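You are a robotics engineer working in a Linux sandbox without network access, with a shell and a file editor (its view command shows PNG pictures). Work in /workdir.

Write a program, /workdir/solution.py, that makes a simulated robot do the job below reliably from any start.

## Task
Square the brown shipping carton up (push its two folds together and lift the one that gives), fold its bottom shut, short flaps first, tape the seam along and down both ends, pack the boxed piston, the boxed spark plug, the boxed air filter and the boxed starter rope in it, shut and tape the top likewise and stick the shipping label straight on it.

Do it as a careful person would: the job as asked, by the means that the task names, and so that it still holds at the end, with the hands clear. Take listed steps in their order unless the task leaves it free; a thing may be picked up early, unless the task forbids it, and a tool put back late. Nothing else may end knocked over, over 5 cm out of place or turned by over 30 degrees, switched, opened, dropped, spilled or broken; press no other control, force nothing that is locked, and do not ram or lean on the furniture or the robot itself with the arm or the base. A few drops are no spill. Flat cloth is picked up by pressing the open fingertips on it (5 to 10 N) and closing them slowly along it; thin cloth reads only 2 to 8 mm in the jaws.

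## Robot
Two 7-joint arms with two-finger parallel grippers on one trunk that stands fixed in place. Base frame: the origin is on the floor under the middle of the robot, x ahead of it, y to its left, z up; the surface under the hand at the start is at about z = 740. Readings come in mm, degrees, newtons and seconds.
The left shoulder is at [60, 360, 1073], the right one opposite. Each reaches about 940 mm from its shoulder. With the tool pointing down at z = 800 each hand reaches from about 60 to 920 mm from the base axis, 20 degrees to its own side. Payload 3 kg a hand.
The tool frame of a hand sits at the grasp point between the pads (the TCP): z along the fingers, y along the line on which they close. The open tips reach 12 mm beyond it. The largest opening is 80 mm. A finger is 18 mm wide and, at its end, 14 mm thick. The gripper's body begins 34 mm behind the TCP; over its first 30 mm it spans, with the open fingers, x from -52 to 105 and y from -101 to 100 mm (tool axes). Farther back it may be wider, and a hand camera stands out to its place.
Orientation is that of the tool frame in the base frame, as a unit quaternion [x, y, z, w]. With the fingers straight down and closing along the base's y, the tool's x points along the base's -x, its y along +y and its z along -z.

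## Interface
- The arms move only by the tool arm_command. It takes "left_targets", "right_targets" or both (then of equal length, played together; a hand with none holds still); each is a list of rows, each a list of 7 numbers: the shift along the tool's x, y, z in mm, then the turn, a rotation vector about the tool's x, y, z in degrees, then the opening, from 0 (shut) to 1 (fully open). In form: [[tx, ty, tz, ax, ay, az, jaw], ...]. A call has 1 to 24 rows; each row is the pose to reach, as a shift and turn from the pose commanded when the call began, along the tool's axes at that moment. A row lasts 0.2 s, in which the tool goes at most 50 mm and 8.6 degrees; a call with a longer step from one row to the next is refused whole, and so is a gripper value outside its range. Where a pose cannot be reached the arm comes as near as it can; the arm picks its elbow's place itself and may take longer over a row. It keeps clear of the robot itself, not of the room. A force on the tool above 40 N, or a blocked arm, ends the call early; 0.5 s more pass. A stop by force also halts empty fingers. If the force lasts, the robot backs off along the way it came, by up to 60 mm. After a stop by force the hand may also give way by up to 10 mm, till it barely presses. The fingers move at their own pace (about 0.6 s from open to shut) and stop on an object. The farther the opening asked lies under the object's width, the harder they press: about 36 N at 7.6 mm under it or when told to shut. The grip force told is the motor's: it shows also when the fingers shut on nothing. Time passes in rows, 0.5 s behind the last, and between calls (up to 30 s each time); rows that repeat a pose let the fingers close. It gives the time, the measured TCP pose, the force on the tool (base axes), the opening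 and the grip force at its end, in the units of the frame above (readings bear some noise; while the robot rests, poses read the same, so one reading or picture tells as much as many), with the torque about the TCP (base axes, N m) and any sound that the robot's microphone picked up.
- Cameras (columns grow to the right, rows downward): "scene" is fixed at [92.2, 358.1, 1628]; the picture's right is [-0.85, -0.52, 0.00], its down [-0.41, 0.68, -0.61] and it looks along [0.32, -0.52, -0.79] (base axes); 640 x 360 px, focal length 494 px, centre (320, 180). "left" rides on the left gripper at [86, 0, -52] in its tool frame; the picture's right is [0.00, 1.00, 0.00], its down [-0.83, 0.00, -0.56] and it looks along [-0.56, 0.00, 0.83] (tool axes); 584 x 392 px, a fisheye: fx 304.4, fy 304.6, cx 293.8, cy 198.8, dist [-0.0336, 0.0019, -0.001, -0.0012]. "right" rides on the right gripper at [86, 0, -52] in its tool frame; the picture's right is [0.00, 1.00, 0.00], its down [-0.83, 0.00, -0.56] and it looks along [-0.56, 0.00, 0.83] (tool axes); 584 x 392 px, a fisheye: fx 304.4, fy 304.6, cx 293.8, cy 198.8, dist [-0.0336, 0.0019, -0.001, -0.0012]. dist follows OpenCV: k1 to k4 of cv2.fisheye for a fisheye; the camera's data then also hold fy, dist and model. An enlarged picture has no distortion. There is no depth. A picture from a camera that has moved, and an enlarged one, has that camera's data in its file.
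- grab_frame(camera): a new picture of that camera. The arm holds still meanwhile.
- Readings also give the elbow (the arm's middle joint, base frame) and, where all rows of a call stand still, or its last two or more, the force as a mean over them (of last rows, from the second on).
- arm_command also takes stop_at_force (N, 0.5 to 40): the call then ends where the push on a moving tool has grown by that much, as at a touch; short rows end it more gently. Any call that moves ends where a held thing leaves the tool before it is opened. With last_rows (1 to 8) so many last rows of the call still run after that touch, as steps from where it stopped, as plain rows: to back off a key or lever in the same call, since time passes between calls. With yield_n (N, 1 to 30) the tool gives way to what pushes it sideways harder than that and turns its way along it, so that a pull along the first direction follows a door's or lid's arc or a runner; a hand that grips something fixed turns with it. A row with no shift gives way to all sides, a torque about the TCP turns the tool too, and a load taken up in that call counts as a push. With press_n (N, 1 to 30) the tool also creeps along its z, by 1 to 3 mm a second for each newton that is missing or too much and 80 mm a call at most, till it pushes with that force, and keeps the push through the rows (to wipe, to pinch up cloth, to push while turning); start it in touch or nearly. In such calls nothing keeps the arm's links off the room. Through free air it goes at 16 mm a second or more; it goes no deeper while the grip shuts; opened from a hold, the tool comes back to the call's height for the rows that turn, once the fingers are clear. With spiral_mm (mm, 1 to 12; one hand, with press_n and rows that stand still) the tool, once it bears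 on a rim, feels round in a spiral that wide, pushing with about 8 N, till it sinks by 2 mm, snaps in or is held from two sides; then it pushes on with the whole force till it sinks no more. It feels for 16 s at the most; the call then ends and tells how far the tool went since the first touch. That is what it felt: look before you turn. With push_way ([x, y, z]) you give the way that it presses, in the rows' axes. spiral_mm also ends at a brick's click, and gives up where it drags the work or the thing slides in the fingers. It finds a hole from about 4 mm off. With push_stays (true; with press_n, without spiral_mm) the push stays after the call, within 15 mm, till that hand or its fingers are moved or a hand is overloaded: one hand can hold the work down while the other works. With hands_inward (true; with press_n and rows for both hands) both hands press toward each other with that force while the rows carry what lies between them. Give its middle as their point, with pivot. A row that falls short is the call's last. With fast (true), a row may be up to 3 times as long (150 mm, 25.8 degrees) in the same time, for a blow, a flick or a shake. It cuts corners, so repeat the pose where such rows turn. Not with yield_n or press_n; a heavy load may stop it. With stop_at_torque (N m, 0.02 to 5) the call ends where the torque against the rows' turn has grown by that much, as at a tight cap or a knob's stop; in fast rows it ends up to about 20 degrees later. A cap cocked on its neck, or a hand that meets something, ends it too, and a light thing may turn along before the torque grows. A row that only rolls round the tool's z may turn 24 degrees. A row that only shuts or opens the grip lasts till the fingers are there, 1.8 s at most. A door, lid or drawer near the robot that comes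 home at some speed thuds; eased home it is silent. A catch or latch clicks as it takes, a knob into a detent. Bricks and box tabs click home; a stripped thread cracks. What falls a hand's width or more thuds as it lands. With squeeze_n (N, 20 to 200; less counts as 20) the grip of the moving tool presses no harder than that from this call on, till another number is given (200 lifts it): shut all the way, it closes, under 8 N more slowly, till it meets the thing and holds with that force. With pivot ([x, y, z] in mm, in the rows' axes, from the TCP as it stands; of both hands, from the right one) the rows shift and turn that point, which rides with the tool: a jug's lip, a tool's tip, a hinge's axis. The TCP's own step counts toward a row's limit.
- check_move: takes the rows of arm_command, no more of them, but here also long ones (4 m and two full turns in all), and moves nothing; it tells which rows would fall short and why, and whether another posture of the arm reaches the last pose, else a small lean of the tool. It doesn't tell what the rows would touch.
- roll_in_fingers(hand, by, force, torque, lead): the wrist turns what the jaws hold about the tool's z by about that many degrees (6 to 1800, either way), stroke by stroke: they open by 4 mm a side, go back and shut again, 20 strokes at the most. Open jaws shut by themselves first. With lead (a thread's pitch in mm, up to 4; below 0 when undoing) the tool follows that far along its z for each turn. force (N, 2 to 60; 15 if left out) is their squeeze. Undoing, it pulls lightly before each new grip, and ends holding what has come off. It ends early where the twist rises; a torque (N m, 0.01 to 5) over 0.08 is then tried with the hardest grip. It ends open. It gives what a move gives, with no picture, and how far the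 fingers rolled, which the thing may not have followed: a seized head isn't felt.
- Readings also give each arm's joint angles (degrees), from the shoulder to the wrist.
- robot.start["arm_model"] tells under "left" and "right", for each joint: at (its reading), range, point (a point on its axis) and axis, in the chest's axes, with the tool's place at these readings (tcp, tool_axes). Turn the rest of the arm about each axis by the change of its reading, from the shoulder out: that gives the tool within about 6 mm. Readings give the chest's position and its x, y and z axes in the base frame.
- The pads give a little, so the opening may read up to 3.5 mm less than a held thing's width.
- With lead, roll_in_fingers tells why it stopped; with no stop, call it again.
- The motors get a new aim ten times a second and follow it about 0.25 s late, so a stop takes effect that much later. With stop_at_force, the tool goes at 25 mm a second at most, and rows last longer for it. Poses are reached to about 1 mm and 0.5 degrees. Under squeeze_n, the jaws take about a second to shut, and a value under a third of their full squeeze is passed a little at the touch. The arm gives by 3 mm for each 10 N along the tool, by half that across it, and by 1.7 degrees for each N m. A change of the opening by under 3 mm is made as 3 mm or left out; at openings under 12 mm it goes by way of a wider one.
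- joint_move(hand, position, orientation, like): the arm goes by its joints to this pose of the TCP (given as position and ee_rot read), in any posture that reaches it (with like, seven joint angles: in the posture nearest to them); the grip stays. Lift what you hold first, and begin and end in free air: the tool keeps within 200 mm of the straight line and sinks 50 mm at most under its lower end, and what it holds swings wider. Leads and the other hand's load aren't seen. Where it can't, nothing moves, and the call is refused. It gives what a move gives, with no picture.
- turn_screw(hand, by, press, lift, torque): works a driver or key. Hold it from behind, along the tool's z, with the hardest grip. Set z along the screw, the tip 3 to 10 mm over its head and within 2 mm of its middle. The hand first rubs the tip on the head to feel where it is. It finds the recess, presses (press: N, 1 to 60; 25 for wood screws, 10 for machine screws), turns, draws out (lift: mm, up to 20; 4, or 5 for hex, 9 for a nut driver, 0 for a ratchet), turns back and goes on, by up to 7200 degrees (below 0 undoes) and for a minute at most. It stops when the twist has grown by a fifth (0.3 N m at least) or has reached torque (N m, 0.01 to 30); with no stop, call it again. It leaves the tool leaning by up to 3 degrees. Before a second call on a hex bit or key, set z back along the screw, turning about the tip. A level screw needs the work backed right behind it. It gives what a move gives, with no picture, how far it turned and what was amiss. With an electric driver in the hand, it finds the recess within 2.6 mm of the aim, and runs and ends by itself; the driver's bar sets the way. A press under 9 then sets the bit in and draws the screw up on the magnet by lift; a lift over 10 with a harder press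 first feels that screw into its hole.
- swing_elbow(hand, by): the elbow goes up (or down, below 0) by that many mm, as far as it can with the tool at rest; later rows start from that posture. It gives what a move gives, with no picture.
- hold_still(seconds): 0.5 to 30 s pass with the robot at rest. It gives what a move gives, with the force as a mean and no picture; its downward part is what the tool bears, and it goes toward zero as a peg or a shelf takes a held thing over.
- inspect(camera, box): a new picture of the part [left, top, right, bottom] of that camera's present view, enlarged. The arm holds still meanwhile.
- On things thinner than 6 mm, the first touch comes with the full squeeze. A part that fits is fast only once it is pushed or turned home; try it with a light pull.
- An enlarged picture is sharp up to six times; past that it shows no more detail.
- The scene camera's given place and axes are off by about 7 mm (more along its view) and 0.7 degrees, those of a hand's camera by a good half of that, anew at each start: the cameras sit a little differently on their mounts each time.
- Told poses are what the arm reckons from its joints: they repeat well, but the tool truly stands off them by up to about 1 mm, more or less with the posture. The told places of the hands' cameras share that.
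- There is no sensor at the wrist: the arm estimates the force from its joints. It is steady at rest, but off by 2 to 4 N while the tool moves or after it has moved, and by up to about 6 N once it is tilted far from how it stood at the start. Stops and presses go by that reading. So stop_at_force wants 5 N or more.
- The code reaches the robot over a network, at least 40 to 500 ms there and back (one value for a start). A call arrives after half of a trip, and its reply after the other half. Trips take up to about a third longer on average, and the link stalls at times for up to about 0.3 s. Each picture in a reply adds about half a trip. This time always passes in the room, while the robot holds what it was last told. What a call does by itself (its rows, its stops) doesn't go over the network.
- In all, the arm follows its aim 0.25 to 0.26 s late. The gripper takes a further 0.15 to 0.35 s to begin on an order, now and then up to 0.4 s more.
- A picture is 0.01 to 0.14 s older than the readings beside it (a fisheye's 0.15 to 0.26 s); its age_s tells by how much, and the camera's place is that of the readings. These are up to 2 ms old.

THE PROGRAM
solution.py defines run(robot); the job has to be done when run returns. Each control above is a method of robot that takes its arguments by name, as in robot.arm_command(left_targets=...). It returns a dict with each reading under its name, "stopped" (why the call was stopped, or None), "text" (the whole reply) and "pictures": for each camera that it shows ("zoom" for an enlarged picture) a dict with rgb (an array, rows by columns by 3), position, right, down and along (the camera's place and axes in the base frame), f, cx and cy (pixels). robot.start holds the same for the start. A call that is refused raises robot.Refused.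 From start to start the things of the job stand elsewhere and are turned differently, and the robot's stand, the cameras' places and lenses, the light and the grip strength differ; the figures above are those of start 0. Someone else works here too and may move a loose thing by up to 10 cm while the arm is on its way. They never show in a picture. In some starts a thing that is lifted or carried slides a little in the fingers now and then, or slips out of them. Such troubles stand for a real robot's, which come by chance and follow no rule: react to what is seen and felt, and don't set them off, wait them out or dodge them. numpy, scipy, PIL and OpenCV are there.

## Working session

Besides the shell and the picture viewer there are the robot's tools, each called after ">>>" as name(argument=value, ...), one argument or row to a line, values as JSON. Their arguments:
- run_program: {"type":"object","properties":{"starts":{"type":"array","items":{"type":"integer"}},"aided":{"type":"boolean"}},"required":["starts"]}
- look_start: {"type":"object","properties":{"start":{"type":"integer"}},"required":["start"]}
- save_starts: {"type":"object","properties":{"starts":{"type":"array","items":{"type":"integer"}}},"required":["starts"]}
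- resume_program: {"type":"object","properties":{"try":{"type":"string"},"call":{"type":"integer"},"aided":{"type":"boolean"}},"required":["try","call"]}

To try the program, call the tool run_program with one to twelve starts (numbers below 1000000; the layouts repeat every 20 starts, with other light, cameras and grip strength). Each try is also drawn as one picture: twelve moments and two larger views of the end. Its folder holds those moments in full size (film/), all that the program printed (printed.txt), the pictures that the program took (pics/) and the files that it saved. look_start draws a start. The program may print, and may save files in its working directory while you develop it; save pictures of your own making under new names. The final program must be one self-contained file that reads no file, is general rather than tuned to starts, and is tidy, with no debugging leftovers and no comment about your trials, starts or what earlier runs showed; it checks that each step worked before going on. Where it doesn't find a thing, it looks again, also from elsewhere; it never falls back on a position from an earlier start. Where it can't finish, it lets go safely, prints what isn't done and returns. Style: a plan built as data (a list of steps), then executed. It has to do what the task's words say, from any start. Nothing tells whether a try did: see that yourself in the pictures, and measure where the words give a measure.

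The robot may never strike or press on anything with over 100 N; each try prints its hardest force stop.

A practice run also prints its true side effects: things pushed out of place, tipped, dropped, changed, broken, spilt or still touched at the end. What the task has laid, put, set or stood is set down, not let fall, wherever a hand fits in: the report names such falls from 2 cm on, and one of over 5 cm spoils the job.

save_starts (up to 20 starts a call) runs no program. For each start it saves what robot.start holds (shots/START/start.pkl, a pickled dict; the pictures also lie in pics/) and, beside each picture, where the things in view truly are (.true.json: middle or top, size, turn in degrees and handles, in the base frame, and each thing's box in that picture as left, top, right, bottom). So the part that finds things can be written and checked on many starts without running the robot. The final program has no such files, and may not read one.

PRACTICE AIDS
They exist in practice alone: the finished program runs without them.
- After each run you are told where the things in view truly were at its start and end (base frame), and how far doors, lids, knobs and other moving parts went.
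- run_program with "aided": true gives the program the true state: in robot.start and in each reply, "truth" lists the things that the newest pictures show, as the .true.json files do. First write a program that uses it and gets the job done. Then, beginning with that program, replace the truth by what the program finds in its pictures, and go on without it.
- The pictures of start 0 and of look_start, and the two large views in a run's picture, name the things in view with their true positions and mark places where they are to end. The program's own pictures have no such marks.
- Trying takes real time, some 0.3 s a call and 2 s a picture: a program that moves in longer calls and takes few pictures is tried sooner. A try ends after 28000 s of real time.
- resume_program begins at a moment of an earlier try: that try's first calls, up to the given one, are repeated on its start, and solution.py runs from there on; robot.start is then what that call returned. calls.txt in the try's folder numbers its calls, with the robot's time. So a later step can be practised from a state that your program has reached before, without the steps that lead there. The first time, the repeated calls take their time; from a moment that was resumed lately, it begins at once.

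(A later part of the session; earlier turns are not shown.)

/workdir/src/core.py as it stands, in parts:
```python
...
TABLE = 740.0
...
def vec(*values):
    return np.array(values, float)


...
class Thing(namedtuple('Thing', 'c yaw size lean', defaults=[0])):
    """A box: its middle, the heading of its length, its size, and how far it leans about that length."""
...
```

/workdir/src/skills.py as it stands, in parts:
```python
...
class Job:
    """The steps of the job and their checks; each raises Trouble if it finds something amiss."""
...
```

```bash
cd /workdir && for i in $(seq 50); do if pgrep -f dev/mock.py >/dev/null; then sleep 10; else break; fi; done; cat tmp/mall.txt; ls tmp/plan.py 2>/dev/null; cat dev/mock.py
```

```text
0 e280 t972 c391 cpu30 [ 421. -218.]271>[30. 30.]271 L[83] berth[ 475. -200.] L[83]
1 e280 t981 c395 cpu34 [ 385. -178.]280>[60.  0.]272 squup[l2 r8 a46 f197 l:starter rope20 j3] L[83] berth[ 475. -200.] L[83]
2 e230 t969 c389 cpu31 [ 413. -197.]279>[60.  0.]272 L[88] berth[ 452. -200.] L[89]
3 e330 t991 c401 cpu33 [ 517. -138.]278>[-75. -15.]260 L[78] berth[ 498. -200.] DRAG air filter L[78]
4 e380 t971 c389 cpu30 [ 579. -206.]263>[-45.  15.]254 L[84] berth[ 515. -190.] L[83]
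5 e280 t971 c392 cpu33 [ 390. -152.]270>[60.  0.]272 squup[l4 r5 a46 f136 l:piston4 j3] L[75] berth[ 475. -200.] L[75]
6 e330 t977 c392 cpu31 [ 561. -156.]350>[0. 0.]266 squup[l17 r9 a26 f2 l:feeder14 j2] L[84] berth[ 498. -200.] L[84]
7 e430 t960 c386 cpu33 [ 630. -130.]270>[-15.   0.]270 L[79] berth[ 532. -180.] L[77]
8 e280 t966 c390 cpu43 [ 471. -199.]262>[-15.   0.]272 L[83] berth[ 475. -200.] L[83]
9 e380 t974 c392 cpu42 [ 561. -173.]241>[0. 0.]254 L[84] berth[ 515. -190.] L[84]
10 e330 t945 c382 cpu30 [ 476. -167.]258>[0. 0.]258 L[83] berth[ 498. -200.] L[84]
11 e330 t967 c388 cpu29 [568. -65.]287>[-15. -15.]272 L[85] berth[ 498. -155.] L[85]
12 e380 t993 c399 cpu37 [ 565. -184.]297>[0. 0.]278 L[84] berth[ 515. -190.] DRAG spark plug pacspaplu[l17 r36 a127 f244 l:starter rope1 j3] L[84]
13 e380 t962 c387 cpu32 [ 580. -180.]270>[0. 0.]270 L[84] berth[ 515. -190.] DRAG spark plug pacspaplu[l19 r36 a127 f207 l:label1 j1] L[84]
14 e380 t970 c389 cpu31 [ 663. -184.]266>[-45.   0.]266 L[84] berth[ 515. -190.] L[84]
15 e380 t973 c391 cpu31 [ 539. -165.]257>[45. 45.]257 L[78] berth[ 515. -190.] L[78]
16 e280 t978 c395 cpu31 [ 422. -222.]265>[75. 30.]272 L[83] berth[ 475. -200.] L[83]
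17 e380 t974 c393 cpu39 [ 494. -177.]276>[0. 0.]260 L[84] berth[ 515. -190.] L[84]
18 e380 t979 c392 cpu44 [ 565. -215.]282>[-45. -45.]254 L[84] berth[ 515. -190.] L[84]
19 e380 t990 c398 cpu44 [ 600. -174.]253>[-15. -15.]272 L[84] berth[ 515. -190.] DRAG starter rope pacstarop[l10 r36 a145 f203 l:label5 j3] L[84]
"""usage: python3 dev/mock.py layouts... ; kinematic dry run of the plan in tmp/plan.py"""
import sys, os, pickle, json, glob, builtins, traceback, time
os.chdir('/workdir/tmp')
for f in ('core', 'view', 'find', 'skills', 'plan'): exec(open(f'/workdir/src/{f}.py').read())
np.set_printoptions(precision=0, suppress=True, linewidth=200)
V = os.environ.get('V')
def log(*a):
    if V: print(*a)
def layout(s):
    T = {}
    for f in glob.glob(f'/workdir/shots/{s}/pics/*.true.json'):
        d = json.load(open(f)); d = d['things'] if isinstance(d, dict) else d
        for t in d: T[t['name']] = t
    extra = json.load(open('/workdir/dev/extra.json')).get(str(s), {})
    T.update(extra); return T
def boxpts(x0, x1, y0, y1, z0, z1, n=(3, 3, 3)): return [(x, y, z) for x in np.linspace(x0, x1, n[0]) for y in np.linspace(y0, y1, n[1]) for z in np.linspace(z0, z1, n[2])]
BODY = np.array(boxpts(-20, 20, -100, 100, -36, -100, (2, 11, 3)) + boxpts(-52, -28, -16, 16, -46, -82, (2, 2, 2)) + [(x, y, z) for y in (-13, 13) for x, z in ((78, -48), (95, -59), (115, -72), (105, -90))])
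def mock_points(jaw): return np.vstack([BODY] + [boxpts(-8.7, 8.7, s * jaw / 2, s * (jaw / 2 + 13.5), 12.4, -20, (2, 2, 2)) for s in (-1, 1)])
class Robot:
    class Refused(Exception): pass
    def __init__(s, n):
        s.start = pickle.load(open(f'/workdir/shots/{n}/start.pkl', 'rb')); s.T = layout(n)
        s.arms = {k: Arm(s.start, k) for k in SIDES}; s.Q = {k: vec(*s.start[k + '_joint angles']) for k in SIDES}
        s.aim = {k: s.pose(k) for k in SIDES}; s.t = 0; s.reset(); s.calls = 0; s.jaw = {k: 80 for k in SIDES}
    def reset(s): s.worst = {'left': 99, 'right': 99, 'apart': 999, 'leaf': 999, 'obj': (999, '')}; s.jm = 0
    def pose(s, k):
        p, R, *_ = s.arms[k].forward(s.Q[k][None]); return Pose(p[0], R[0], 80)
    def reply(s, stopped=None, text='heard: snap'):
        r = dict(stopped=stopped, text=text, time=s.t); s.calls += 1
        for k in SIDES:
            q = s.pose(k); r[k + '_position'] = q.p; r[k + '_ee_rot'] = Rotation.from_matrix(q.R).as_quat(); r[k + '_gripper_width'] = s.jaw[k]
            r[k + '_wrist_force'] = vec(0, 0, 0); r[k + '_joint angles'] = s.Q[k]; r[k + '_finger_force'] = 0; r[k + '_torque'] = vec(0, 0, 0)
        return r
    def check(s):
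        B = {k: s.hands.arms[k].balls(s.Q[k][None])[0] for k in SIDES}
        for k in SIDES:
            s.worst[k] = min(s.worst[k], s.hands.arms[k].comfort(s.Q[k][None], None)[0])
            c = B[k][:, :3]; r = B[k][:, 3]; d = s.leaf.distances(c) - r
            if V == '2' and d.min() < min(0, s.worst['leaf']): print(k, d.argmin(), c[d.argmin()], s.Q[k])
            s.worst['leaf'] = min(s.worst['leaf'], d.min())
            q = s.pose(k); P = q.p + mock_points(s.jaw[k]) @ q.R.T
            for name, box in s.boxes.items():
                if any(w in s.step for w in ((['tape the'] if 'gun' in name else ['label'] if name in ('label', 'feeder') else [name]))): continue
                d = abs((P - box.c) @ box.axes) - box.size / 2; d = np.linalg.norm(np.maximum(d, 0), axis=1) + np.minimum(d.max(1), 0)
                e = abs((c[14:19] - box.c) @ box.axes) - box.size / 2; e = np.linalg.norm(np.maximum(e, 0), axis=1) - r[14:19]
                s.worst['obj'] = min(s.worst['obj'], (min(d.min(), e.min()), k[0] + ':' + name))
        s.worst['apart'] = min(s.worst['apart'], (cdist(B['left'][:, :3], B['right'][:, :3]) - B['right'][:, 3] - B['left'][:, 3:]).min())
    def arm_command(s, **kw):
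        rows = {k: kw[k + '_targets'] for k in SIDES if k + '_targets' in kw}; st = dict(s.aim); n = len(next(iter(rows.values()))); assert n <= 24
        for i in range(n):
            for k, rr in rows.items():
                row = np.array(rr[i]); q = Pose(st[k].p + st[k].R @ row[:3], st[k].R @ Rotation.from_rotvec(row[3:6], degrees=True).as_matrix(), 80)
                g = s.aim[k].gap(q); assert kw.get('fast') or (g[0] <= 50.01 and g[1] <= 8.61), g
                s.aim[k] = q; s.jaw[k] = row[6] * 80 or 22
                for _ in range(3): s.Q[k] = np.clip(s.arms[k].step(s.Q[k][None], q)[0][0], s.arms[k].low, s.arms[k].high)
                if max(s.pose(k).gap(q)) > 2: s.aim[k] = s.pose(k); return s.reply(None, 'out of reach')
            s.check(); s.t += .2
        s.t += .9
        return s.reply('as much as was asked' if 'stop_at_force' in kw else None)
    def joint_move(s, hand, position, orientation, like):
        q = Pose(vec(*position), Rotation.from_quat(orientation).as_matrix(), 80); Q = vec(*like)
        for _ in range(5): Q = s.arms[hand].step(Q[None], q)[0][0]
        Q0 = s.Q[hand]; keep = dict(s.worst)
        for k in np.linspace(0, 1, 9):
            s.Q[hand] = Q0 + k * (Q - Q0); s.check()
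        s.worst.update({k: keep[k] for k in SIDES}); s.worst[hand] = min(s.worst[hand], min(s.hands.arms[hand].room(s.hands.arms[hand].balls((Q0 + k * (Q - Q0))[None]))[0] for k in np.linspace(0, 1, 9)))
        if s.hands.arms[hand].load: LOADED.append(int(abs(Q - Q0).max()))
        s.aim[hand] = q; s.jm += 1; s.t += 3.5; log('    jm', hand, Q); return s.reply()
    def hold_still(s, seconds): s.t += seconds; return s.reply()
NAMES = ['q1','q2','q3','q4','q5','q6','q7','sing','elbz','wall','wristz','mast','other']
def parts(arm, q, other=None):
    Q = q[None]; B = arm.balls(Q); centres, radii = B[..., :3], B[0, :, 3]; elbow, wrist = centres[:, 5:7].mean(1), centres[:, 14:16]
    m = [*np.minimum(np.minimum(Q - arm.low, arm.high - Q)[0], [99, 99, 99, 1.5 * (174 + 11 * min(0, sin(q[4])) * abs(sin(q[2])) - q[3]), 99, 99, 99]), q[5] - 3, (elbow[0, 2] - 1020) / 4, arm.room(B)[0], (wrist[..., 2].min() - 820) / 2, (np.hypot(centres[..., 0], centres[..., 1]) - radii - 60).min() / 3,
         99 if other is None else (cdist(centres[0], other[:, :3]) - radii[:, None] - other[:, 3]).min() / 2]
    return f'{NAMES[int(np.argmin(m))]}={min(m):.0f}'
_bp = Arm.best_posture
def best_posture(self, path, now, others=None, like=None):
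    tr, m = _bp(self, path, now, others, like); others = others or [None] * len(path)
    self.why = 'first pose unreachable' if tr is None else f'{m:.0f}: ' + ' '.join(parts(self, q, o) + ('' if max(Pose(*[a[0] for a in self.forward(q[None])[:2]], 0).gap(p)) < 2 else '(FAR)') for q, o, p in zip(tr, others, path)) + f' q0={tr[0]}'
    if V and m < 8: print('      ', self.why)
    return tr, m
Arm.best_posture = best_posture

ROBOT = [None]; LOADED = []
def thing(name):
    t = ROBOT[0].T[name]
    if name == 'red tape gun': return Thing(vec(*t['centre']) + turn(Z, t['yaw']) @ vec(-37.1, -16.9, 0), t['yaw'], vec(0, 0, 0))
    return Thing(vec(*t['centre']), t['yaw'], vec(*t['size']))
class View:
    picture = None
    def __init__(s, *a): pass
    def from_nearer(s, by): return s
def view(self, side): self.views[side] = View(); return self.views[side]
Eyes.view = view
calibrate = lambda views: np.zeros(3)
find_table_edge = lambda views: ROBOT[0].edge
def find_tube(views, guess, reach):
    if reach > 200: c = ROBOT[0].T['brown shipping carton']; return Carton(level(vec(*c['centre']) + 85 * heading(c['yaw']), TABLE + 5), c['yaw'] % 360, -88)
    return guess._replace(c=level(guess.c, TABLE + BOARD + 85 * cos(guess.skew)))
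def find_carton(views, guess, reach): return guess._replace(flaps=(90, 90, 44, 44)[:len(guess.flaps)])
find_shut_carton = lambda views, guess, reach: guess
find_gun = lambda views, guess, reach: thing('red tape gun')
find_box = lambda name, views, guess, reach: thing('boxed ' + name) if reach > 60 else guess
gapes = lambda view, carton: sys._getframe(1).f_code.co_name != 'turn_upright'
taped_share = shows_inside = lambda *a: 1
find_label = lambda views, guess, reach: guess if guess.c[2] > 830 else thing('shipping label')._replace(size=LABEL)
find_leaflet = lambda views, guess, reach: ROBOT[0].leaf
def require(c, m):
    if not c and 'room' in m: raise Trouble(m)
def check_square(self): self.carton = self.carton._replace(skew=0); self.see_carton(find_tube)
def bear(self, pose, normal, force, unloaded):
    off = -normal * (3 if abs(normal[2]) < .5 else 0)
    self.hands.go('right', pose.by(off)); BEARS.append(1)
    if len(BEARS) == int(os.environ.get('INJ', 0)):
        self.hands.robot.reset(); self.let_go(); w = self.hands.robot.worst; print('   let go', self.held.keys(), {k: np.round(v) if k != 'obj' else v for k, v in w.items()}); raise Trouble('injected')
    return off
BEARS = []
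Job.bear = bear
DRAGS, _dc = [], Job.draw_clear
def draw_clear(self, *a): DRAGS.append(1); _dc(self, *a)
Job.draw_clear = draw_clear
if os.path.exists('/workdir/tmp/plan.py'): exec(open('/workdir/tmp/plan.py').read())
def dry(n):
    BEARS.clear(); robot = ROBOT[0] = Robot(n); robot.edge = robot.T['red tape gun']['centre'][0] - 214; lf = json.load(open(f'/workdir/tmp/leaf{n}.json')); robot.leaf = Thing(vec(*lf[:3]), lf[3], LEAFLET, -27)
    job = Job(robot); robot.hands = job.hands; out = []; t0 = time.process_time()
    g, lab = thing('red tape gun'), thing('shipping label')
    robot.boxes = B = {k: thing('boxed ' + k) for k in BOXES}; B['label'] = lab.part(*PARTS['label'][0]); B['feeder'] = lab.part(*PARTS['label'][1])
    B['gunA'] = g.part(vec(-52, 0, 0), vec(130, 22, 28)); B.update({f'gunB{k}': g.part(HUB, vec(106, 28, 52))._replace(yaw=30 * k) for k in range(6)}); B['gunC'] = g.part(vec(177, -32, 0), vec(24, 24, 52))
    for step in PLAN[int(os.environ.get('A', 0)):int(os.environ.get('B', 99))]:
        robot.reset(); bad = ''; name = robot.step = step.name; c0 = job.carton
        try: step.action(job); (check_square if 'square' in name else step.check)(job)
        except Trouble as e: bad = ' !!' + str(e) + ' @' + ','.join(f.name for f in traceback.extract_tb(e.__traceback__)[2:]) + ('\n      ' + job.hands.arms[str(e).split()[1]].why if 'posture' in str(e) else '')
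        if 'square' in name and not bad: out.append(f'{c0.c[:2]}{c0.yaw:.0f}>{(job.carton.c - 45 * job.carton.along - c0.c)[:2]}{job.carton.yaw:.0f}')
        if LOADED: out.append(f'L{LOADED}'); LOADED.clear()
        if 'upright' in name and not bad: out.append(f'berth{job.berth.c[:2]}')
        if 'pack' in name: B.pop(name[9:]); out += ['DRAG ' + name[9:]] * len(DRAGS); DRAGS.clear()
        short = ''.join(w[:3] for w in name.split() if w not in ('the', 'flap', 'fold', 'carton'))
        w = robot.worst; msg = f"{short}[l{w['left']:.0f} r{w['right']:.0f} a{w['apart']:.0f} f{w['leaf']:.0f} {w['obj'][1]}{w['obj'][0]:.0f} j{robot.jm}]{bad}"
        if V or bad or min(w['left'], w['right']) < 2.5 or w['apart'] < 2 or w['leaf'] < 5 or w['obj'][0] < 6: out.append(msg)
        log(msg)
        if bad: break
    print(n, f'e{robot.edge:.0f} t{robot.t:.0f} c{robot.calls} cpu{time.process_time() - t0:.0f}', *([] if V else out), flush=True)
for n in map(int, sys.argv[1:]): dry(n)
```

```bash
cd /workdir && cat > tmp/plan.py <<'EOF'
_fg = find_gun
SEQ = []
def find_gun(views, guess, reach):
    return SEQ.pop(0) if SEQ else _fg(views, guess, reach)
_rg = Job.return_gun
def return_gun(self):
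    if not getattr(self, 'done_', 0):
        self.done_ = 1
        home = self.things['tape gun']; self.lost['tape gun'] = home
        yaw = float(os.environ.get('YAW', 0))
        st = Thing(vec(home.c[0] + 60, home.c[1] - 40, TABLE + 85), yaw, home.size, 90)
        up = Thing(vec(home.c[0], home.c[1] - 80, TABLE + 29), yaw, home.size, 180)
        flat = Thing(vec(self.edge + 150, -600, TABLE + 29), 0, home.size, 0)
        SEQ[:] = [st, up, up, flat, flat]
    _rg(self)
Job.return_gun = return_gun
EOF
(V=1 B=9 YAW=10 python3 dev/mock.py 0 2>&1 | grep -v jm | tail -4) & (V=1 B=9 YAW=-30 python3 dev/mock.py 7 2>&1 | grep -v jm | tail -4); wait; rm tmp/plan.py; src/mk
```

```text
       6: wall=28 other=10 other=27 other=23 sing=14 other=6 q0=[ 60.  -8.  -1. 131.  22.  37. -48.]
tapbot[l12 r13 a8 f148 l:label215 j8]
havtapgunbacinitspla[l99 r99 a999 f999 999 j0]
7 e430 t481 c188 cpu25
       6: mast=20 other=19 sing=23 other=23 mast=18 other=6 q0=[ 51.  -5.  18. 129.  14.  32. -23.]
tapbot[l8 r10 a8 f103 l:feeder203 j8]
havtapgunbacinitspla[l99 r99 a999 f999 999 j0]
0 e280 t484 c191 cpu25
ok 1827 lines
```

>>> run_program(
  starts=[602,603,605,606,609,612,613,616,617,618,619,600],
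  aided=true,
)

```text
start 602: the program ran to its end; ended at 1187 s after 557 calls; force stops 0; side effects: none; picture: runs/089_start602/film.png
truly, at the start (base frame, mm): brown shipping carton middle [400.0, -113.0, 742.0], turned -81.0 degrees; boxed piston middle [337.0, 72.0, 768.0], turned -147.0 degrees; brown shipping carton inside top [356.0, -120.0, 828.0], turned -81.0 degrees; boxed spark plug middle [286.0, 224.0, 753.0], turned -74.0 degrees; boxed air filter middle [413.0, 319.0, 757.0], turned -176.0 degrees; boxed starter rope middle [450.0, 114.0, 755.0], turned 18.0 degrees; shipping label middle [567.0, 167.0, 815.0], turned -97.0 degrees; carton leaflet middle [759.0, -203.0, 873.0], turned -102.0 degrees; brown shipping carton back top flap middle [519.0, -266.0, 752.0], turned to 0.0 degrees (shut 90.0, open 0.0); brown shipping carton front top flap middle [492.0, -98.0, 742.0], turned to 0.0 degrees (shut 90.0, open 0.0); brown shipping carton left top flap middle [483.0, -64.0, 749.0], turned to 0.0 degrees (shut 90.0, open 0.0); label feeder middle [593.0, 164.0, 777.0], turned -97.0 degrees; brown shipping carton back wall middle [426.0, -280.0, 752.0], turned to 178.0 degrees (shut 90.0, open 0.0); brown shipping carton left wall middle [394.0, -78.0, 749.0], turned to 2.0 degrees (shut 90.0, open 0.0); brown shipping carton back bottom flap middle [334.0, -295.0, 752.0], turned to 0.0 degrees (shut 90.0, open 0.0); brown shipping carton front bottom flap middle [307.0, -127.0, 742.0], turned to 0.0 degrees (shut 90.0, open 0.0)
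truly, at the end (base frame, mm): brown shipping carton middle [531.0, -234.0, 792.0], turned -113.0 degrees; shipping label middle [412.0, -184.0, 845.0], turned 157.0 degrees; red tape gun middle [449.0, -506.0, 769.0], turned 0.0 degrees; brown shipping carton right top flap middle [419.0, -273.0, 839.0], turned to 89.9 degrees (shut 90.0, open 0.0); brown shipping carton right wall middle [402.0, -313.0, 792.0], turned to 89.0 degrees (shut 90.0, open 0.0); label feeder middle [593.0, 164.0, 777.0], turned -97.0 degrees; brown shipping carton front top flap middle [491.0, -217.0, 843.0], turned to 90.2 degrees (shut 90.0, open 0.0); brown shipping carton back top flap middle [410.0, -185.0, 843.0], turned to 90.2 degrees (shut 90.0, open 0.0)
truly, parts that move: brown shipping carton back top flap turns from 90 (shut) to 0 (open) degrees: 0 at the start, -3.7 to 90.3 on the way, 90.2 at the end; brown shipping carton front top flap turns from 90 (shut) to 0 (open) degrees: 0 at the start, -2.6 to 90.3 on the way, 90.2 at the end; brown shipping carton left top flap turns from 90 (shut) to 0 (open) degrees: 0 at the start, -0.4 to 154.3 on the way, 89.9 at the end; brown shipping carton back wall turns from 90 (shut) to 0 (open) degrees: 178 at the start, 45 to 178 on the way, 91 at the end; brown shipping carton left wall turns from 90 (shut) to 0 (open) degrees: 2 at the start, 2 to 135 on the way, 89 at the end; brown shipping carton back bottom flap turns from 90 (shut) to 0 (open) degrees: 0 at the start, -1.5 to 90.3 on the way, 90 at the end; brown shipping carton front bottom flap turns from 90 (shut) to 0 (open) degrees: 0 at the start, -1.5 to 90.3 on the way, 90 at the end; brown shipping carton right top flap turns from 90 (shut) to 0 (open) degrees: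 -0 at the start, -0 to 155.4 on the way, 89.9 at the end
Trying to tape the bottom: the left arm finds no way there.
Trying to tape the bottom: the seam is not taped.
done

start 603: the program ran to its end; ended at 1208 s after 551 calls; force stops 0; side effects: none; picture: runs/089_start603/film.png
truly, at the start (base frame, mm): brown shipping carton middle [505.0, -54.0, 742.0], turned -82.0 degrees; boxed piston middle [410.0, 161.0, 768.0], turned -121.0 degrees; brown shipping carton inside top [461.0, -61.0, 828.0], turned -82.0 degrees; boxed spark plug middle [431.0, 283.0, 753.0], turned 68.0 degrees; boxed air filter middle [534.0, 198.0, 757.0], turned -176.0 degrees; boxed starter rope middle [553.0, 120.0, 755.0], turned 91.0 degrees; shipping label middle [633.0, 238.0, 815.0], turned -87.0 degrees; brown shipping carton back top flap middle [623.0, -209.0, 752.0], turned to 0.0 degrees (shut 90.0, open 0.0); brown shipping carton back wall middle [530.0, -223.0, 752.0], turned to 178.0 degrees (shut 90.0, open 0.0); label feeder middle [659.0, 240.0, 777.0], turned -87.0 degrees; brown shipping carton back bottom flap middle [437.0, -236.0, 752.0], turned to 0.0 degrees (shut 90.0, open 0.0); brown shipping carton front top flap middle [598.0, -41.0, 742.0], turned to 0.0 degrees (shut 90.0, open 0.0); red tape gun middle [544.0, -456.0, 769.0], turned 2.0 degrees; brown shipping carton left top flap middle [589.0, -7.0, 749.0], turned to 0.0 degrees (shut 90.0, open 0.0); carton leaflet middle [882.0, -72.0, 873.0], turned -97.0 degrees; brown shipping carton left wall middle [500.0, -20.0, 749.0], turned to 2.0 degrees (shut 90.0, open 0.0)
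truly, at the end (base frame, mm): brown shipping carton middle [576.0, -238.0, 792.0], turned -120.0 degrees; boxed air filter middle [533.0, -214.0, 786.0], turned 151.0 degrees; boxed starter rope middle [466.0, -173.0, 816.0], turned -122.0 degrees; shipping label middle [633.0, 238.0, 815.0], turned -87.0 degrees; red tape gun middle [471.0, 191.0, 769.0], turned -110.0 degrees; brown shipping carton right top flap middle [460.0, -264.0, 840.0], turned to 88.3 degrees (shut 90.0, open 0.0); brown shipping carton right wall middle [439.0, -302.0, 792.0], turned to 88.8 degrees (shut 90.0, open 0.0); brown shipping carton front top flap middle [546.0, -221.0, 869.0], turned to 53.2 degrees (shut 90.0, open 0.0); label feeder middle [659.0, 240.0, 777.0], turned -87.0 degrees; brown shipping carton back top flap middle [454.0, -172.0, 869.0], turned to 53.4 degrees (shut 90.0, open 0.0)
truly, parts that move: brown shipping carton back top flap turns from 90 (shut) to 0 (open) degrees: 0 at the start, -3.2 to 90.3 on the way, 53.4 at the end; brown shipping carton back wall turns from 90 (shut) to 0 (open) degrees: 178 at the start, 45 to 178 on the way, 91.2 at the end; brown shipping carton back bottom flap turns from 90 (shut) to 0 (open) degrees: 0 at the start, -1.5 to 90.3 on the way, 90 at the end; brown shipping carton front top flap turns from 90 (shut) to 0 (open) degrees: 0 at the start, -1.9 to 90.3 on the way, 53.2 at the end; brown shipping carton left top flap turns from 90 (shut) to 0 (open) degrees: 0 at the start, -0.4 to 155.8 on the way, 88.3 at the end; brown shipping carton left wall turns from 90 (shut) to 0 (open) degrees: 2 at the start, 2 to 135 on the way, 88.8 at the end; brown shipping carton front bottom flap turns from 90 (shut) to 0 (open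) degrees: 0 at the start, -2 to 90.3 on the way, 90 at the end; brown shipping carton left bottom flap turns from 90 (shut) to 0 (open) degrees: 0 at the start, -0.3 to 154.2 on the way, 89.7 at the end
Trying to tape the top: the tape does not take on the carton.
Trying to tape the top: the seam is not taped.
Trying to tape the top: stopped in row 4 (right hand): the held thing left the tool; the commanded pose is now the measured one.
Trying to tape the top: the seam is not taped.
Trying to tape the top: stopped in row 6 (right hand): the held thing left the tool; the commanded pose is now the measured one.
Trying to tape the top: the seam is not taped.
Trying to tape the top: the right arm has no posture for this.
Trying to tape the top: the seam is not taped.
GAVE UP tape the top

start 605: the program ran to its end; ended at 1052 s after 520 calls; force stops 0; side effects: none; picture: runs/089_start605/film.png
truly, at the start (base frame, mm): brown shipping carton middle [390.0, -67.0, 742.0], turned -90.0 degrees; boxed piston middle [473.0, 143.0, 768.0], turned -25.0 degrees; brown shipping carton inside top [345.0, -67.0, 828.0], turned -90.0 degrees; boxed spark plug middle [376.0, 122.0, 753.0], turned 89.0 degrees; boxed air filter middle [414.0, 241.0, 757.0], turned -115.0 degrees; boxed starter rope middle [507.0, 383.0, 755.0], turned -95.0 degrees; shipping label middle [657.0, 141.0, 815.0], turned -54.0 degrees; carton leaflet middle [785.0, -231.0, 873.0], turned -96.0 degrees; brown shipping carton back top flap middle [483.0, -238.0, 752.0], turned to 0.0 degrees (shut 90.0, open 0.0); brown shipping carton front top flap middle [483.0, -68.0, 742.0], turned to 0.0 degrees (shut 90.0, open 0.0); brown shipping carton left top flap middle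 [480.0, -32.0, 749.0], turned to 0.0 degrees (shut 90.0, open 0.0); brown shipping carton back wall middle [389.0, -237.0, 752.0], turned to 178.0 degrees (shut 90.0, open 0.0); brown shipping carton left wall middle [390.0, -32.0, 749.0], turned to 2.0 degrees (shut 90.0, open 0.0); label feeder middle [678.0, 157.0, 777.0], turned -54.0 degrees; red tape gun middle [494.0, -456.0, 769.0], turned 2.0 degrees; brown shipping carton back bottom flap middle [295.0, -237.0, 752.0], turned to 0.0 degrees (shut 90.0, open 0.0)
truly, at the end (base frame, mm): brown shipping carton middle [550.0, -236.0, 792.0], turned -116.0 degrees; shipping label middle [431.0, -181.0, 845.0], turned 155.0 degrees; red tape gun middle [499.0, -454.0, 769.0], turned 2.0 degrees; brown shipping carton right top flap middle [436.0, -270.0, 839.0], turned to 89.9 degrees (shut 90.0, open 0.0); brown shipping carton right wall middle [418.0, -309.0, 792.0], turned to 89.2 degrees (shut 90.0, open 0.0); brown shipping carton front top flap middle [511.0, -217.0, 843.0], turned to 90.2 degrees (shut 90.0, open 0.0); brown shipping carton back top flap middle [431.0, -181.0, 843.0], turned to 90.2 degrees (shut 90.0, open 0.0)
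truly, parts that move: brown shipping carton back top flap turns from 90 (shut) to 0 (open) degrees: 0 at the start, -4.2 to 90.3 on the way, 90.2 at the end; brown shipping carton front top flap turns from 90 (shut) to 0 (open) degrees: 0 at the start, -1.9 to 90.3 on the way, 90.2 at the end; brown shipping carton left top flap turns from 90 (shut) to 0 (open) degrees: 0 at the start, -0.2 to 156.9 on the way, 89.9 at the end; brown shipping carton back wall turns from 90 (shut) to 0 (open) degrees: 178 at the start, 45 to 178 on the way, 90.8 at the end; brown shipping carton left wall turns from 90 (shut) to 0 (open) degrees: 2 at the start, 2 to 135 on the way, 89.2 at the end; brown shipping carton back bottom flap turns from 90 (shut) to 0 (open) degrees: 0 at the start, -1.4 to 90.3 on the way, 90 at the end; brown shipping carton right top flap turns from 90 (shut) to 0 (open) degrees: -0 at the start, -0 to 156 on the way, 89.9 at the end; brown shipping carton right wall turns from 90 (shut) to 0 (open) degrees: 2 at the start, 2 to 89.2 on the way, 89.2 at the end
done

start 606: the program ran to its end; ended at 1156 s after 541 calls; force stops 1, the hardest at 40 N; side effects: none; picture: runs/089_start606/film.png
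truly, at the start (base frame, mm): brown shipping carton middle [477.0, -141.0, 742.0], turned -10.0 degrees; boxed piston middle [421.0, 69.0, 768.0], turned -45.0 degrees; brown shipping carton inside top [470.0, -185.0, 828.0], turned -10.0 degrees; boxed spark plug middle [410.0, 267.0, 753.0], turned -120.0 degrees; boxed air filter middle [545.0, 341.0, 757.0], turned 159.0 degrees; boxed starter rope middle [531.0, 146.0, 755.0], turned -133.0 degrees; shipping label middle [703.0, 159.0, 815.0], turned -86.0 degrees; brown shipping carton back bottom flap middle [628.0, -264.0, 752.0], turned to 0.0 degrees (shut 90.0, open 0.0); brown shipping carton back wall middle [645.0, -172.0, 752.0], turned to 178.0 degrees (shut 90.0, open 0.0); red tape gun middle [544.0, -506.0, 769.0], turned 2.0 degrees; brown shipping carton front bottom flap middle [461.0, -234.0, 742.0], turned to 0.1 degrees (shut 90.0, open 0.0); carton leaflet middle [874.0, -165.0, 873.0], turned -93.0 degrees; label feeder middle [729.0, 161.0, 777.0], turned -86.0 degrees; brown shipping carton left bottom flap middle [427.0, -223.0, 749.0], turned to 0.0 degrees (shut 90.0, open 0.0); brown shipping carton back top flap middle [661.0, -79.0, 752.0], turned to 0.0 degrees (shut 90.0, open 0.0); brown shipping carton right top flap middle [695.0, -89.0, 745.0], turned to 0.3 degrees (shut 90.0, open 0.0)
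truly, at the end (base frame, mm): brown shipping carton middle [570.0, -244.0, 792.0], turned -123.0 degrees; shipping label middle [461.0, -174.0, 845.0], turned 146.0 degrees; red tape gun middle [546.0, -510.0, 769.0], turned 1.0 degrees; brown shipping carton right top flap middle [454.0, -262.0, 839.0], turned to 89.9 degrees (shut 90.0, open 0.0); brown shipping carton right wall middle [430.0, -298.0, 792.0], turned to 89.5 degrees (shut 90.0, open 0.0); brown shipping carton front top flap middle [534.0, -220.0, 843.0], turned to 90.2 degrees (shut 90.0, open 0.0)
truly, parts that move: brown shipping carton back bottom flap turns from 90 (shut) to 0 (open) degrees: 0 at the start, -1.5 to 90.3 on the way, 90 at the end; brown shipping carton back wall turns from 90 (shut) to 0 (open) degrees: 178 at the start, 45 to 178 on the way, 90.5 at the end; brown shipping carton front bottom flap turns from 90 (shut) to 0 (open) degrees: 0.1 at the start, -2 to 90.3 on the way, 90 at the end; brown shipping carton left bottom flap turns from 90 (shut) to 0 (open) degrees: 0 at the start, -0.2 to 154.3 on the way, 89.7 at the end; brown shipping carton back top flap turns from 90 (shut) to 0 (open) degrees: 0 at the start, -3.6 to 90.3 on the way, 90.2 at the end; brown shipping carton right top flap turns from 90 (shut) to 0 (open) degrees: 0.3 at the start, 0.3 to 156.6 on the way, 89.9 at the end; brown shipping carton left wall turns from 90 (shut) to 0 (open) degrees: 2 at the start, 2 to 135 on the way, 89.5 at the end; brown shipping carton left top flap turns from 90 (shut) to 0 (open) degrees: 0 at the start, -0.4 to 154.7 on the way, 89.9 at the end
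Trying to square the carton up: out of reach.
Trying to square the carton up: the carton does not stay square.
Trying to press the label down: stopped in row 1 (right hand): the force on the tool passed its limit at 40 N (the readings are from after the stop); the commanded pose is now the measured one.
done

start 609: the program ran to its end; ended at 1177 s after 522 calls; force stops 0; side effects: none; picture: runs/089_start609/film.png
truly, at the start (base frame, mm): brown shipping carton middle [602.0, -98.0, 742.0], turned -119.0 degrees; boxed piston middle [660.0, 317.0, 768.0], turned 73.0 degrees; brown shipping carton inside top [563.0, -77.0, 828.0], turned -119.0 degrees; boxed spark plug middle [414.0, 133.0, 753.0], turned -85.0 degrees; boxed air filter middle [653.0, 166.0, 757.0], turned -174.0 degrees; boxed starter rope middle [535.0, 155.0, 755.0], turned 61.0 degrees; shipping label middle [796.0, 69.0, 815.0], turned -52.0 degrees; brown shipping carton back wall middle [520.0, -247.0, 752.0], turned to 178.0 degrees (shut 90.0, open 0.0); brown shipping carton back bottom flap middle [438.0, -202.0, 752.0], turned to 0.0 degrees (shut 90.0, open 0.0); brown shipping carton back top flap middle [603.0, -293.0, 752.0], turned to 0.0 degrees (shut 90.0, open 0.0); brown shipping carton left wall middle [619.0, -68.0, 749.0], turned to 2.0 degrees (shut 90.0, open 0.0); brown shipping carton front bottom flap middle [520.0, -53.0, 742.0], turned to 0.0 degrees (shut 90.0, open 0.0); brown shipping carton left bottom flap middle [541.0, -24.0, 749.0], turned to 0.0 degrees (shut 90.0, open 0.0); brown shipping carton front top flap middle [685.0, -144.0, 742.0], turned to 0.0 degrees (shut 90.0, open 0.0); brown shipping carton left top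 flap middle [698.0, -111.0, 749.0], turned to 0.0 degrees (shut 90.0, open 0.0); label feeder middle [816.0, 85.0, 777.0], turned -52.0 degrees
truly, at the end (base frame, mm): brown shipping carton middle [594.0, -236.0, 792.0], turned -123.0 degrees; shipping label middle [483.0, -171.0, 845.0], turned 146.0 degrees; brown shipping carton right top flap middle [477.0, -255.0, 839.0], turned to 89.9 degrees (shut 90.0, open 0.0); brown shipping carton right wall middle [453.0, -291.0, 792.0], turned to 88.7 degrees (shut 90.0, open 0.0); red tape gun middle [598.0, -515.0, 769.0], turned 0.0 degrees; brown shipping carton front top flap middle [558.0, -212.0, 843.0], turned to 90.2 degrees (shut 90.0, open 0.0)
truly, parts that move: brown shipping carton back wall turns from 90 (shut) to 0 (open) degrees: 178 at the start, 45 to 178 on the way, 91.3 at the end; brown shipping carton back bottom flap turns from 90 (shut) to 0 (open) degrees: 0 at the start, -1.5 to 90.3 on the way, 90 at the end; brown shipping carton back top flap turns from 90 (shut) to 0 (open) degrees: 0 at the start, -3 to 90.3 on the way, 90.2 at the end; brown shipping carton left wall turns from 90 (shut) to 0 (open) degrees: 2 at the start, 2 to 135 on the way, 88.7 at the end; brown shipping carton front bottom flap turns from 90 (shut) to 0 (open) degrees: 0 at the start, -0.8 to 90.3 on the way, 90 at the end; brown shipping carton left bottom flap turns from 90 (shut) to 0 (open) degrees: 0 at the start, -0.2 to 156.4 on the way, 89.7 at the end; brown shipping carton front top flap turns from 90 (shut) to 0 (open) degrees: 0 at the start, -2.7 to 90.3 on the way, 90.2 at the end; brown shipping carton left top flap turns from 90 (shut) to 0 (open) degrees: 0 at the start, -0.4 to 155.8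 on the way, 89.9 at the end
done

start 612: the program ran to its end; ended at 1163 s after 563 calls; force stops 1, the hardest at 40 N; side effects: none; picture: runs/089_start612/film.png
truly, at the start (base frame, mm): brown shipping carton middle [526.0, -108.0, 742.0], turned -63.0 degrees; boxed piston middle [702.0, 282.0, 768.0], turned 49.0 degrees; brown shipping carton inside top [486.0, -128.0, 828.0], turned -63.0 degrees; boxed spark plug middle [425.0, 104.0, 753.0], turned 106.0 degrees; boxed air filter middle [627.0, 197.0, 757.0], turned -174.0 degrees; boxed starter rope middle [506.0, 104.0, 755.0], turned 100.0 degrees; shipping label middle [733.0, 150.0, 815.0], turned -77.0 degrees; brown shipping carton back wall middle [602.0, -260.0, 752.0], turned to 178.0 degrees (shut 90.0, open 0.0); brown shipping carton back top flap middle [686.0, -218.0, 752.0], turned to 0.0 degrees (shut 90.0, open 0.0); brown shipping carton back bottom flap middle [519.0, -302.0, 752.0], turned to 0.0 degrees (shut 90.0, open 0.0); brown shipping carton front top flap middle [610.0, -66.0, 742.0], turned to 0.0 degrees (shut 90.0, open 0.0); brown shipping carton left wall middle [510.0, -77.0, 749.0], turned to 2.0 degrees (shut 90.0, open 0.0); brown shipping carton front bottom flap middle [442.0, -150.0, 742.0], turned to 0.0 degrees (shut 90.0, open 0.0); brown shipping carton left top flap middle [591.0, -36.0, 749.0], turned to 0.0 degrees (shut 90.0, open 0.0); brown shipping carton left bottom flap middle [430.0, -117.0, 749.0], turned to 0.0 degrees (shut 90.0, open 0.0); red tape gun middle [594.0, -506.0, 769.0], turned 2.0 degrees
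truly, at the end (base frame, mm): brown shipping carton middle [593.0, -229.0, 792.0], turned -122.0 degrees; shipping label middle [484.0, -166.0, 845.0], turned 150.0 degrees; brown shipping carton right top flap middle [476.0, -251.0, 839.0], turned to 89.9 degrees (shut 90.0, open 0.0); brown shipping carton right wall middle [454.0, -288.0, 792.0], turned to 88.5 degrees (shut 90.0, open 0.0); red tape gun middle [601.0, -506.0, 769.0], turned 2.0 degrees; brown shipping carton front top flap middle [557.0, -206.0, 843.0], turned to 90.2 degrees (shut 90.0, open 0.0)
truly, parts that move: brown shipping carton back wall turns from 90 (shut) to 0 (open) degrees: 178 at the start, 45 to 178 on the way, 91.5 at the end; brown shipping carton back top flap turns from 90 (shut) to 0 (open) degrees: 0 at the start, -2.7 to 90.3 on the way, 90.2 at the end; brown shipping carton back bottom flap turns from 90 (shut) to 0 (open) degrees: 0 at the start, -1.4 to 90.3 on the way, 90 at the end; brown shipping carton front top flap turns from 90 (shut) to 0 (open) degrees: 0 at the start, -2.2 to 90.3 on the way, 90.2 at the end; brown shipping carton left wall turns from 90 (shut) to 0 (open) degrees: 2 at the start, 2 to 135 on the way, 88.5 at the end; brown shipping carton front bottom flap turns from 90 (shut) to 0 (open) degrees: 0 at the start, -1.5 to 90.3 on the way, 90 at the end; brown shipping carton left top flap turns from 90 (shut) to 0 (open) degrees: 0 at the start, -0.3 to 154.7 on the way, 89.9 at the end; brown shipping carton left bottom flap turns from 90 (shut) to 0 (open) degrees: 0 at the start, -0.2 to 154.8 on the way, 89.7 at the end
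Trying to pack the spark plug: there is no room for the hand.
Trying to pack the spark plug: the spark plug is not in the carton.
Trying to pack the spark plug: stopped in row 1 (left hand): the force on the tool passed its limit at 40 N (the readings are from after the stop); the commanded pose is now the measured one.
Trying to pack the spark plug: the spark plug is not in the carton.
done

start 613: the program ran to its end; ended at 768 s after 384 calls; force stops 3, the hardest at 40 N; side effects: none; picture: runs/089_start613/film.png
truly, at the start (base frame, mm): brown shipping carton middle [580.0, -95.0, 742.0], turned -90.0 degrees; boxed piston middle [519.0, 248.0, 768.0], turned -150.0 degrees; brown shipping carton inside top [535.0, -95.0, 828.0], turned -90.0 degrees; boxed spark plug middle [625.0, 142.0, 753.0], turned -115.0 degrees; boxed air filter middle [640.0, 289.0, 757.0], turned -136.0 degrees; boxed starter rope middle [502.0, 122.0, 755.0], turned 109.0 degrees; shipping label middle [720.0, 150.0, 815.0], turned -90.0 degrees; brown shipping carton back bottom flap middle [486.0, -265.0, 752.0], turned to 0.0 degrees (shut 90.0, open 0.0); brown shipping carton back wall middle [580.0, -265.0, 752.0], turned to 178.0 degrees (shut 90.0, open 0.0); label feeder middle [746.0, 150.0, 777.0], turned -90.0 degrees; brown shipping carton back top flap middle [674.0, -265.0, 752.0], turned to 0.0 degrees (shut 90.0, open 0.0); brown shipping carton front bottom flap middle [486.0, -95.0, 742.0], turned to 0.0 degrees (shut 90.0, open 0.0); brown shipping carton left bottom flap middle [490.0, -60.0, 749.0], turned to 0.0 degrees (shut 90.0, open 0.0); brown shipping carton left wall middle [580.0, -60.0, 749.0], turned to 2.0 degrees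 (shut 90.0, open 0.0); brown shipping carton front top flap middle [674.0, -95.0, 742.0], turned to 0.0 degrees (shut 90.0, open 0.0); brown shipping carton left top flap middle [670.0, -60.0, 749.0], turned to 0.0 degrees (shut 90.0, open 0.0)
truly, at the end (base frame, mm): brown shipping carton middle [589.0, -235.0, 792.0], turned -124.0 degrees; boxed piston middle [481.0, -164.0, 771.0], turned -124.0 degrees; boxed spark plug middle [544.0, -208.0, 757.0], turned 147.0 degrees; boxed air filter middle [589.0, -38.0, 757.0], turned 153.0 degrees; boxed starter rope middle [502.0, 122.0, 755.0], turned 109.0 degrees; shipping label middle [720.0, 150.0, 815.0], turned -90.0 degrees; brown shipping carton right top flap middle [448.0, -291.0, 882.0], turned to 0.0 degrees (shut 90.0, open 0.0); brown shipping carton front top flap middle [589.0, -234.0, 886.0], turned to 1.0 degrees (shut 90.0, open 0.0); brown shipping carton right wall middle [448.0, -291.0, 792.0], turned to 87.8 degrees (shut 90.0, open 0.0); red tape gun middle [595.0, -506.0, 769.0], turned 1.0 degrees; brown shipping carton back top flap middle [442.0, -144.0, 886.0], turned to 1.2 degrees (shut 90.0, open 0.0)
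truly, parts that move: brown shipping carton back bottom flap turns from 90 (shut) to 0 (open) degrees: 0 at the start, -1.4 to 90.3 on the way, 90 at the end; brown shipping carton back wall turns from 90 (shut) to 0 (open) degrees: 178 at the start, 45 to 178 on the way, 92.2 at the end; brown shipping carton back top flap turns from 90 (shut) to 0 (open) degrees: 0 at the start, -2.8 to 6.8 on the way, 1.2 at the end; brown shipping carton front bottom flap turns from 90 (shut) to 0 (open) degrees: 0 at the start, -1.5 to 90.3 on the way, 90.2 at the end; brown shipping carton left bottom flap turns from 90 (shut) to 0 (open) degrees: 0 at the start, -0.2 to 153.9 on the way, 89.9 at the end; brown shipping carton left wall turns from 90 (shut) to 0 (open) degrees: 2 at the start, 2 to 135 on the way, 87.8 at the end; brown shipping carton front top flap turns from 90 (shut) to 0 (open) degrees: 0 at the start, -2.2 to 5.3 on the way, 1 at the end; brown shipping carton left top flap turns from 90 (shut) to 0 (open) degrees: 0 at the start, 0 to 0 on the way, -0 at the end
Trying to pack the spark plug: there is no room for the hand.
Trying to pack the spark plug: the spark plug is not in the carton.
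Trying to pack the air filter: stopped in row 10 (left hand): the held thing left the tool; the commanded pose is now the measured one.
Trying to pack the air filter: the air filter is not in the carton.
Trying to pack the air filter: stopped in row 11 (left hand): the force on the tool passed its limit at 40 N (the readings are from after the stop); the commanded pose is now the measured one.
Trying to pack the air filter: the air filter is not in the carton.
Trying to pack the air filter: stopped in row 11 (left hand): the force on the tool passed its limit at 40 N (the readings are from after the stop); the commanded pose is now the measured one.
Trying to pack the air filter: the air filter is not in the carton.
Trying to pack the air filter: stopped in row 11 (left hand): the force on the tool passed its limit at 40 N (the readings are from after the stop); the commanded pose is now the measured one.
Trying to pack the air filter: the air filter is not in the carton.
GAVE UP pack the air filter

start 616: the program ran to its end; ended at 1404 s after 593 calls; force stops 0; side effects: none; picture: runs/089_start616/film.png
truly, at the start (base frame, mm): brown shipping carton middle [429.0, -137.0, 742.0], turned -95.0 degrees; boxed piston middle [339.0, 64.0, 768.0], turned -28.0 degrees; brown shipping carton inside top [385.0, -133.0, 828.0], turned -95.0 degrees; boxed spark plug middle [332.0, 168.0, 753.0], turned 100.0 degrees; boxed air filter middle [539.0, 292.0, 757.0], turned -178.0 degrees; boxed starter rope middle [482.0, 113.0, 755.0], turned 58.0 degrees; shipping label middle [686.0, 93.0, 815.0], turned -66.0 degrees; carton leaflet middle [807.0, -297.0, 873.0], turned -80.0 degrees; brown shipping carton back top flap middle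 [508.0, -315.0, 752.0], turned to 0.0 degrees (shut 90.0, open 0.0); brown shipping carton front top flap middle [523.0, -145.0, 742.0], turned to 0.0 degrees (shut 90.0, open 0.0); brown shipping carton left top flap middle [522.0, -110.0, 749.0], turned to 0.0 degrees (shut 90.0, open 0.0); label feeder middle [709.0, 104.0, 777.0], turned -66.0 degrees; brown shipping carton back wall middle [414.0, -306.0, 752.0], turned to 178.0 degrees (shut 90.0, open 0.0); brown shipping carton left wall middle [433.0, -102.0, 749.0], turned to 2.0 degrees (shut 90.0, open 0.0); red tape gun middle [494.0, -506.0, 769.0], turned 2.0 degrees; brown shipping carton back bottom flap middle [321.0, -298.0, 752.0], turned to 0.0 degrees (shut 90.0, open 0.0)
truly, at the end (base frame, mm): brown shipping carton middle [556.0, -237.0, 792.0], turned -116.0 degrees; shipping label middle [436.0, -188.0, 845.0], turned 154.0 degrees; red tape gun middle [500.0, -511.0, 769.0], turned 0.0 degrees; brown shipping carton right top flap middle [441.0, -271.0, 839.0], turned to 89.9 degrees (shut 90.0, open 0.0); brown shipping carton right wall middle [423.0, -310.0, 792.0], turned to 88.5 degrees (shut 90.0, open 0.0); brown shipping carton front top flap middle [517.0, -218.0, 843.0], turned to 90.2 degrees (shut 90.0, open 0.0); brown shipping carton back top flap middle [437.0, -183.0, 843.0], turned to 90.2 degrees (shut 90.0, open 0.0)
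truly, parts that move: brown shipping carton back top flap turns from 90 (shut) to 0 (open) degrees: 0 at the start, -3.3 to 90.3 on the way, 90.2 at the end; brown shipping carton front top flap turns from 90 (shut) to 0 (open) degrees: 0 at the start, -1.7 to 90.3 on the way, 90.2 at the end; brown shipping carton left top flap turns from 90 (shut) to 0 (open) degrees: 0 at the start, -0.6 to 155.6 on the way, 89.9 at the end; brown shipping carton back wall turns from 90 (shut) to 0 (open) degrees: 178 at the start, 45 to 178 on the way, 91.5 at the end; brown shipping carton left wall turns from 90 (shut) to 0 (open) degrees: 2 at the start, 2 to 135 on the way, 88.5 at the end; brown shipping carton back bottom flap turns from 90 (shut) to 0 (open) degrees: 0 at the start, -1.5 to 90.3 on the way, 90 at the end; brown shipping carton front bottom flap turns from 90 (shut) to 0 (open) degrees: 0 at the start, -1.7 to 90.3 on the way, 90 at the end; brown shipping carton right bottom flap turns from 90 (shut) to 0 (open) degrees: -0 at the start, -0 to 156.4 on the way, 89.7 at the end
Trying to tape the bottom: stopped in row 5 (right hand): the held thing left the tool; the commanded pose is now the measured one.
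Trying to tape the bottom: the seam is not taped.
Trying to pack the starter rope: stopped in row 10 (left hand): the held thing left the tool; the commanded pose is now the measured one.
Trying to pack the starter rope: the starter rope is not in the carton.
done

start 617: the program ran to its end; ended at 1093 s after 523 calls; force stops 0; side effects: none; picture: runs/089_start617/film.png
truly, at the start (base frame, mm): brown shipping carton middle [485.0, -92.0, 742.0], turned -84.0 degrees; boxed piston middle [475.0, 125.0, 768.0], turned -27.0 degrees; brown shipping carton inside top [441.0, -97.0, 828.0], turned -84.0 degrees; boxed spark plug middle [471.0, 299.0, 753.0], turned -166.0 degrees; boxed air filter middle [579.0, 263.0, 757.0], turned 88.0 degrees; boxed starter rope middle [575.0, 132.0, 755.0], turned 79.0 degrees; shipping label middle [706.0, 104.0, 815.0], turned -102.0 degrees; brown shipping carton back top flap middle [596.0, -251.0, 752.0], turned to 0.0 degrees (shut 90.0, open 0.0); brown shipping carton back wall middle [503.0, -261.0, 752.0], turned to 178.0 degrees (shut 90.0, open 0.0); carton leaflet middle [890.0, -275.0, 873.0], turned -88.0 degrees; red tape gun middle [594.0, -506.0, 769.0], turned 2.0 degrees; label feeder middle [732.0, 99.0, 777.0], turned -102.0 degrees; brown shipping carton back bottom flap middle [410.0, -271.0, 752.0], turned to 0.0 degrees (shut 90.0, open 0.0); brown shipping carton front top flap middle [578.0, -82.0, 742.0], turned to 0.0 degrees (shut 90.0, open 0.0); brown shipping carton left top flap middle [571.0, -47.0, 749.0], turned to 0.0 degrees (shut 90.0, open 0.0); brown shipping carton left wall middle [481.0, -57.0, 749.0], turned to 2.0 degrees (shut 90.0, open 0.0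)
truly, at the end (base frame, mm): brown shipping carton middle [592.0, -236.0, 792.0], turned -124.0 degrees; shipping label middle [479.0, -169.0, 845.0], turned 146.0 degrees; brown shipping carton right top flap middle [474.0, -254.0, 839.0], turned to 89.9 degrees (shut 90.0, open 0.0); brown shipping carton right wall middle [451.0, -291.0, 792.0], turned to 88.9 degrees (shut 90.0, open 0.0); red tape gun middle [599.0, -510.0, 769.0], turned 1.0 degrees; brown shipping carton front top flap middle [556.0, -212.0, 843.0], turned to 90.2 degrees (shut 90.0, open 0.0)
truly, parts that move: brown shipping carton back top flap turns from 90 (shut) to 0 (open) degrees: 0 at the start, -3.7 to 90.3 on the way, 90.2 at the end; brown shipping carton back wall turns from 90 (shut) to 0 (open) degrees: 178 at the start, 45 to 178 on the way, 91.1 at the end; brown shipping carton back bottom flap turns from 90 (shut) to 0 (open) degrees: 0 at the start, -1.5 to 90.3 on the way, 90 at the end; brown shipping carton front top flap turns from 90 (shut) to 0 (open) degrees: 0 at the start, -3.2 to 90.3 on the way, 90.2 at the end; brown shipping carton left top flap turns from 90 (shut) to 0 (open) degrees: 0 at the start, -0.3 to 153.4 on the way, 89.9 at the end; brown shipping carton left wall turns from 90 (shut) to 0 (open) degrees: 2 at the start, 2 to 135 on the way, 88.9 at the end; brown shipping carton front bottom flap turns from 90 (shut) to 0 (open) degrees: 0 at the start, -0.8 to 90.3 on the way, 90 at the end; brown shipping carton left bottom flap turns from 90 (shut) to 0 (open) degrees: 0 at the start, -0.1 to 153.9 on the way, 89.7 at the end
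done

start 618: the program ran to its end; ended at 670 s after 279 calls; force stops 0; side effects: parcel gun is still touched; picture: runs/089_start618/film.png
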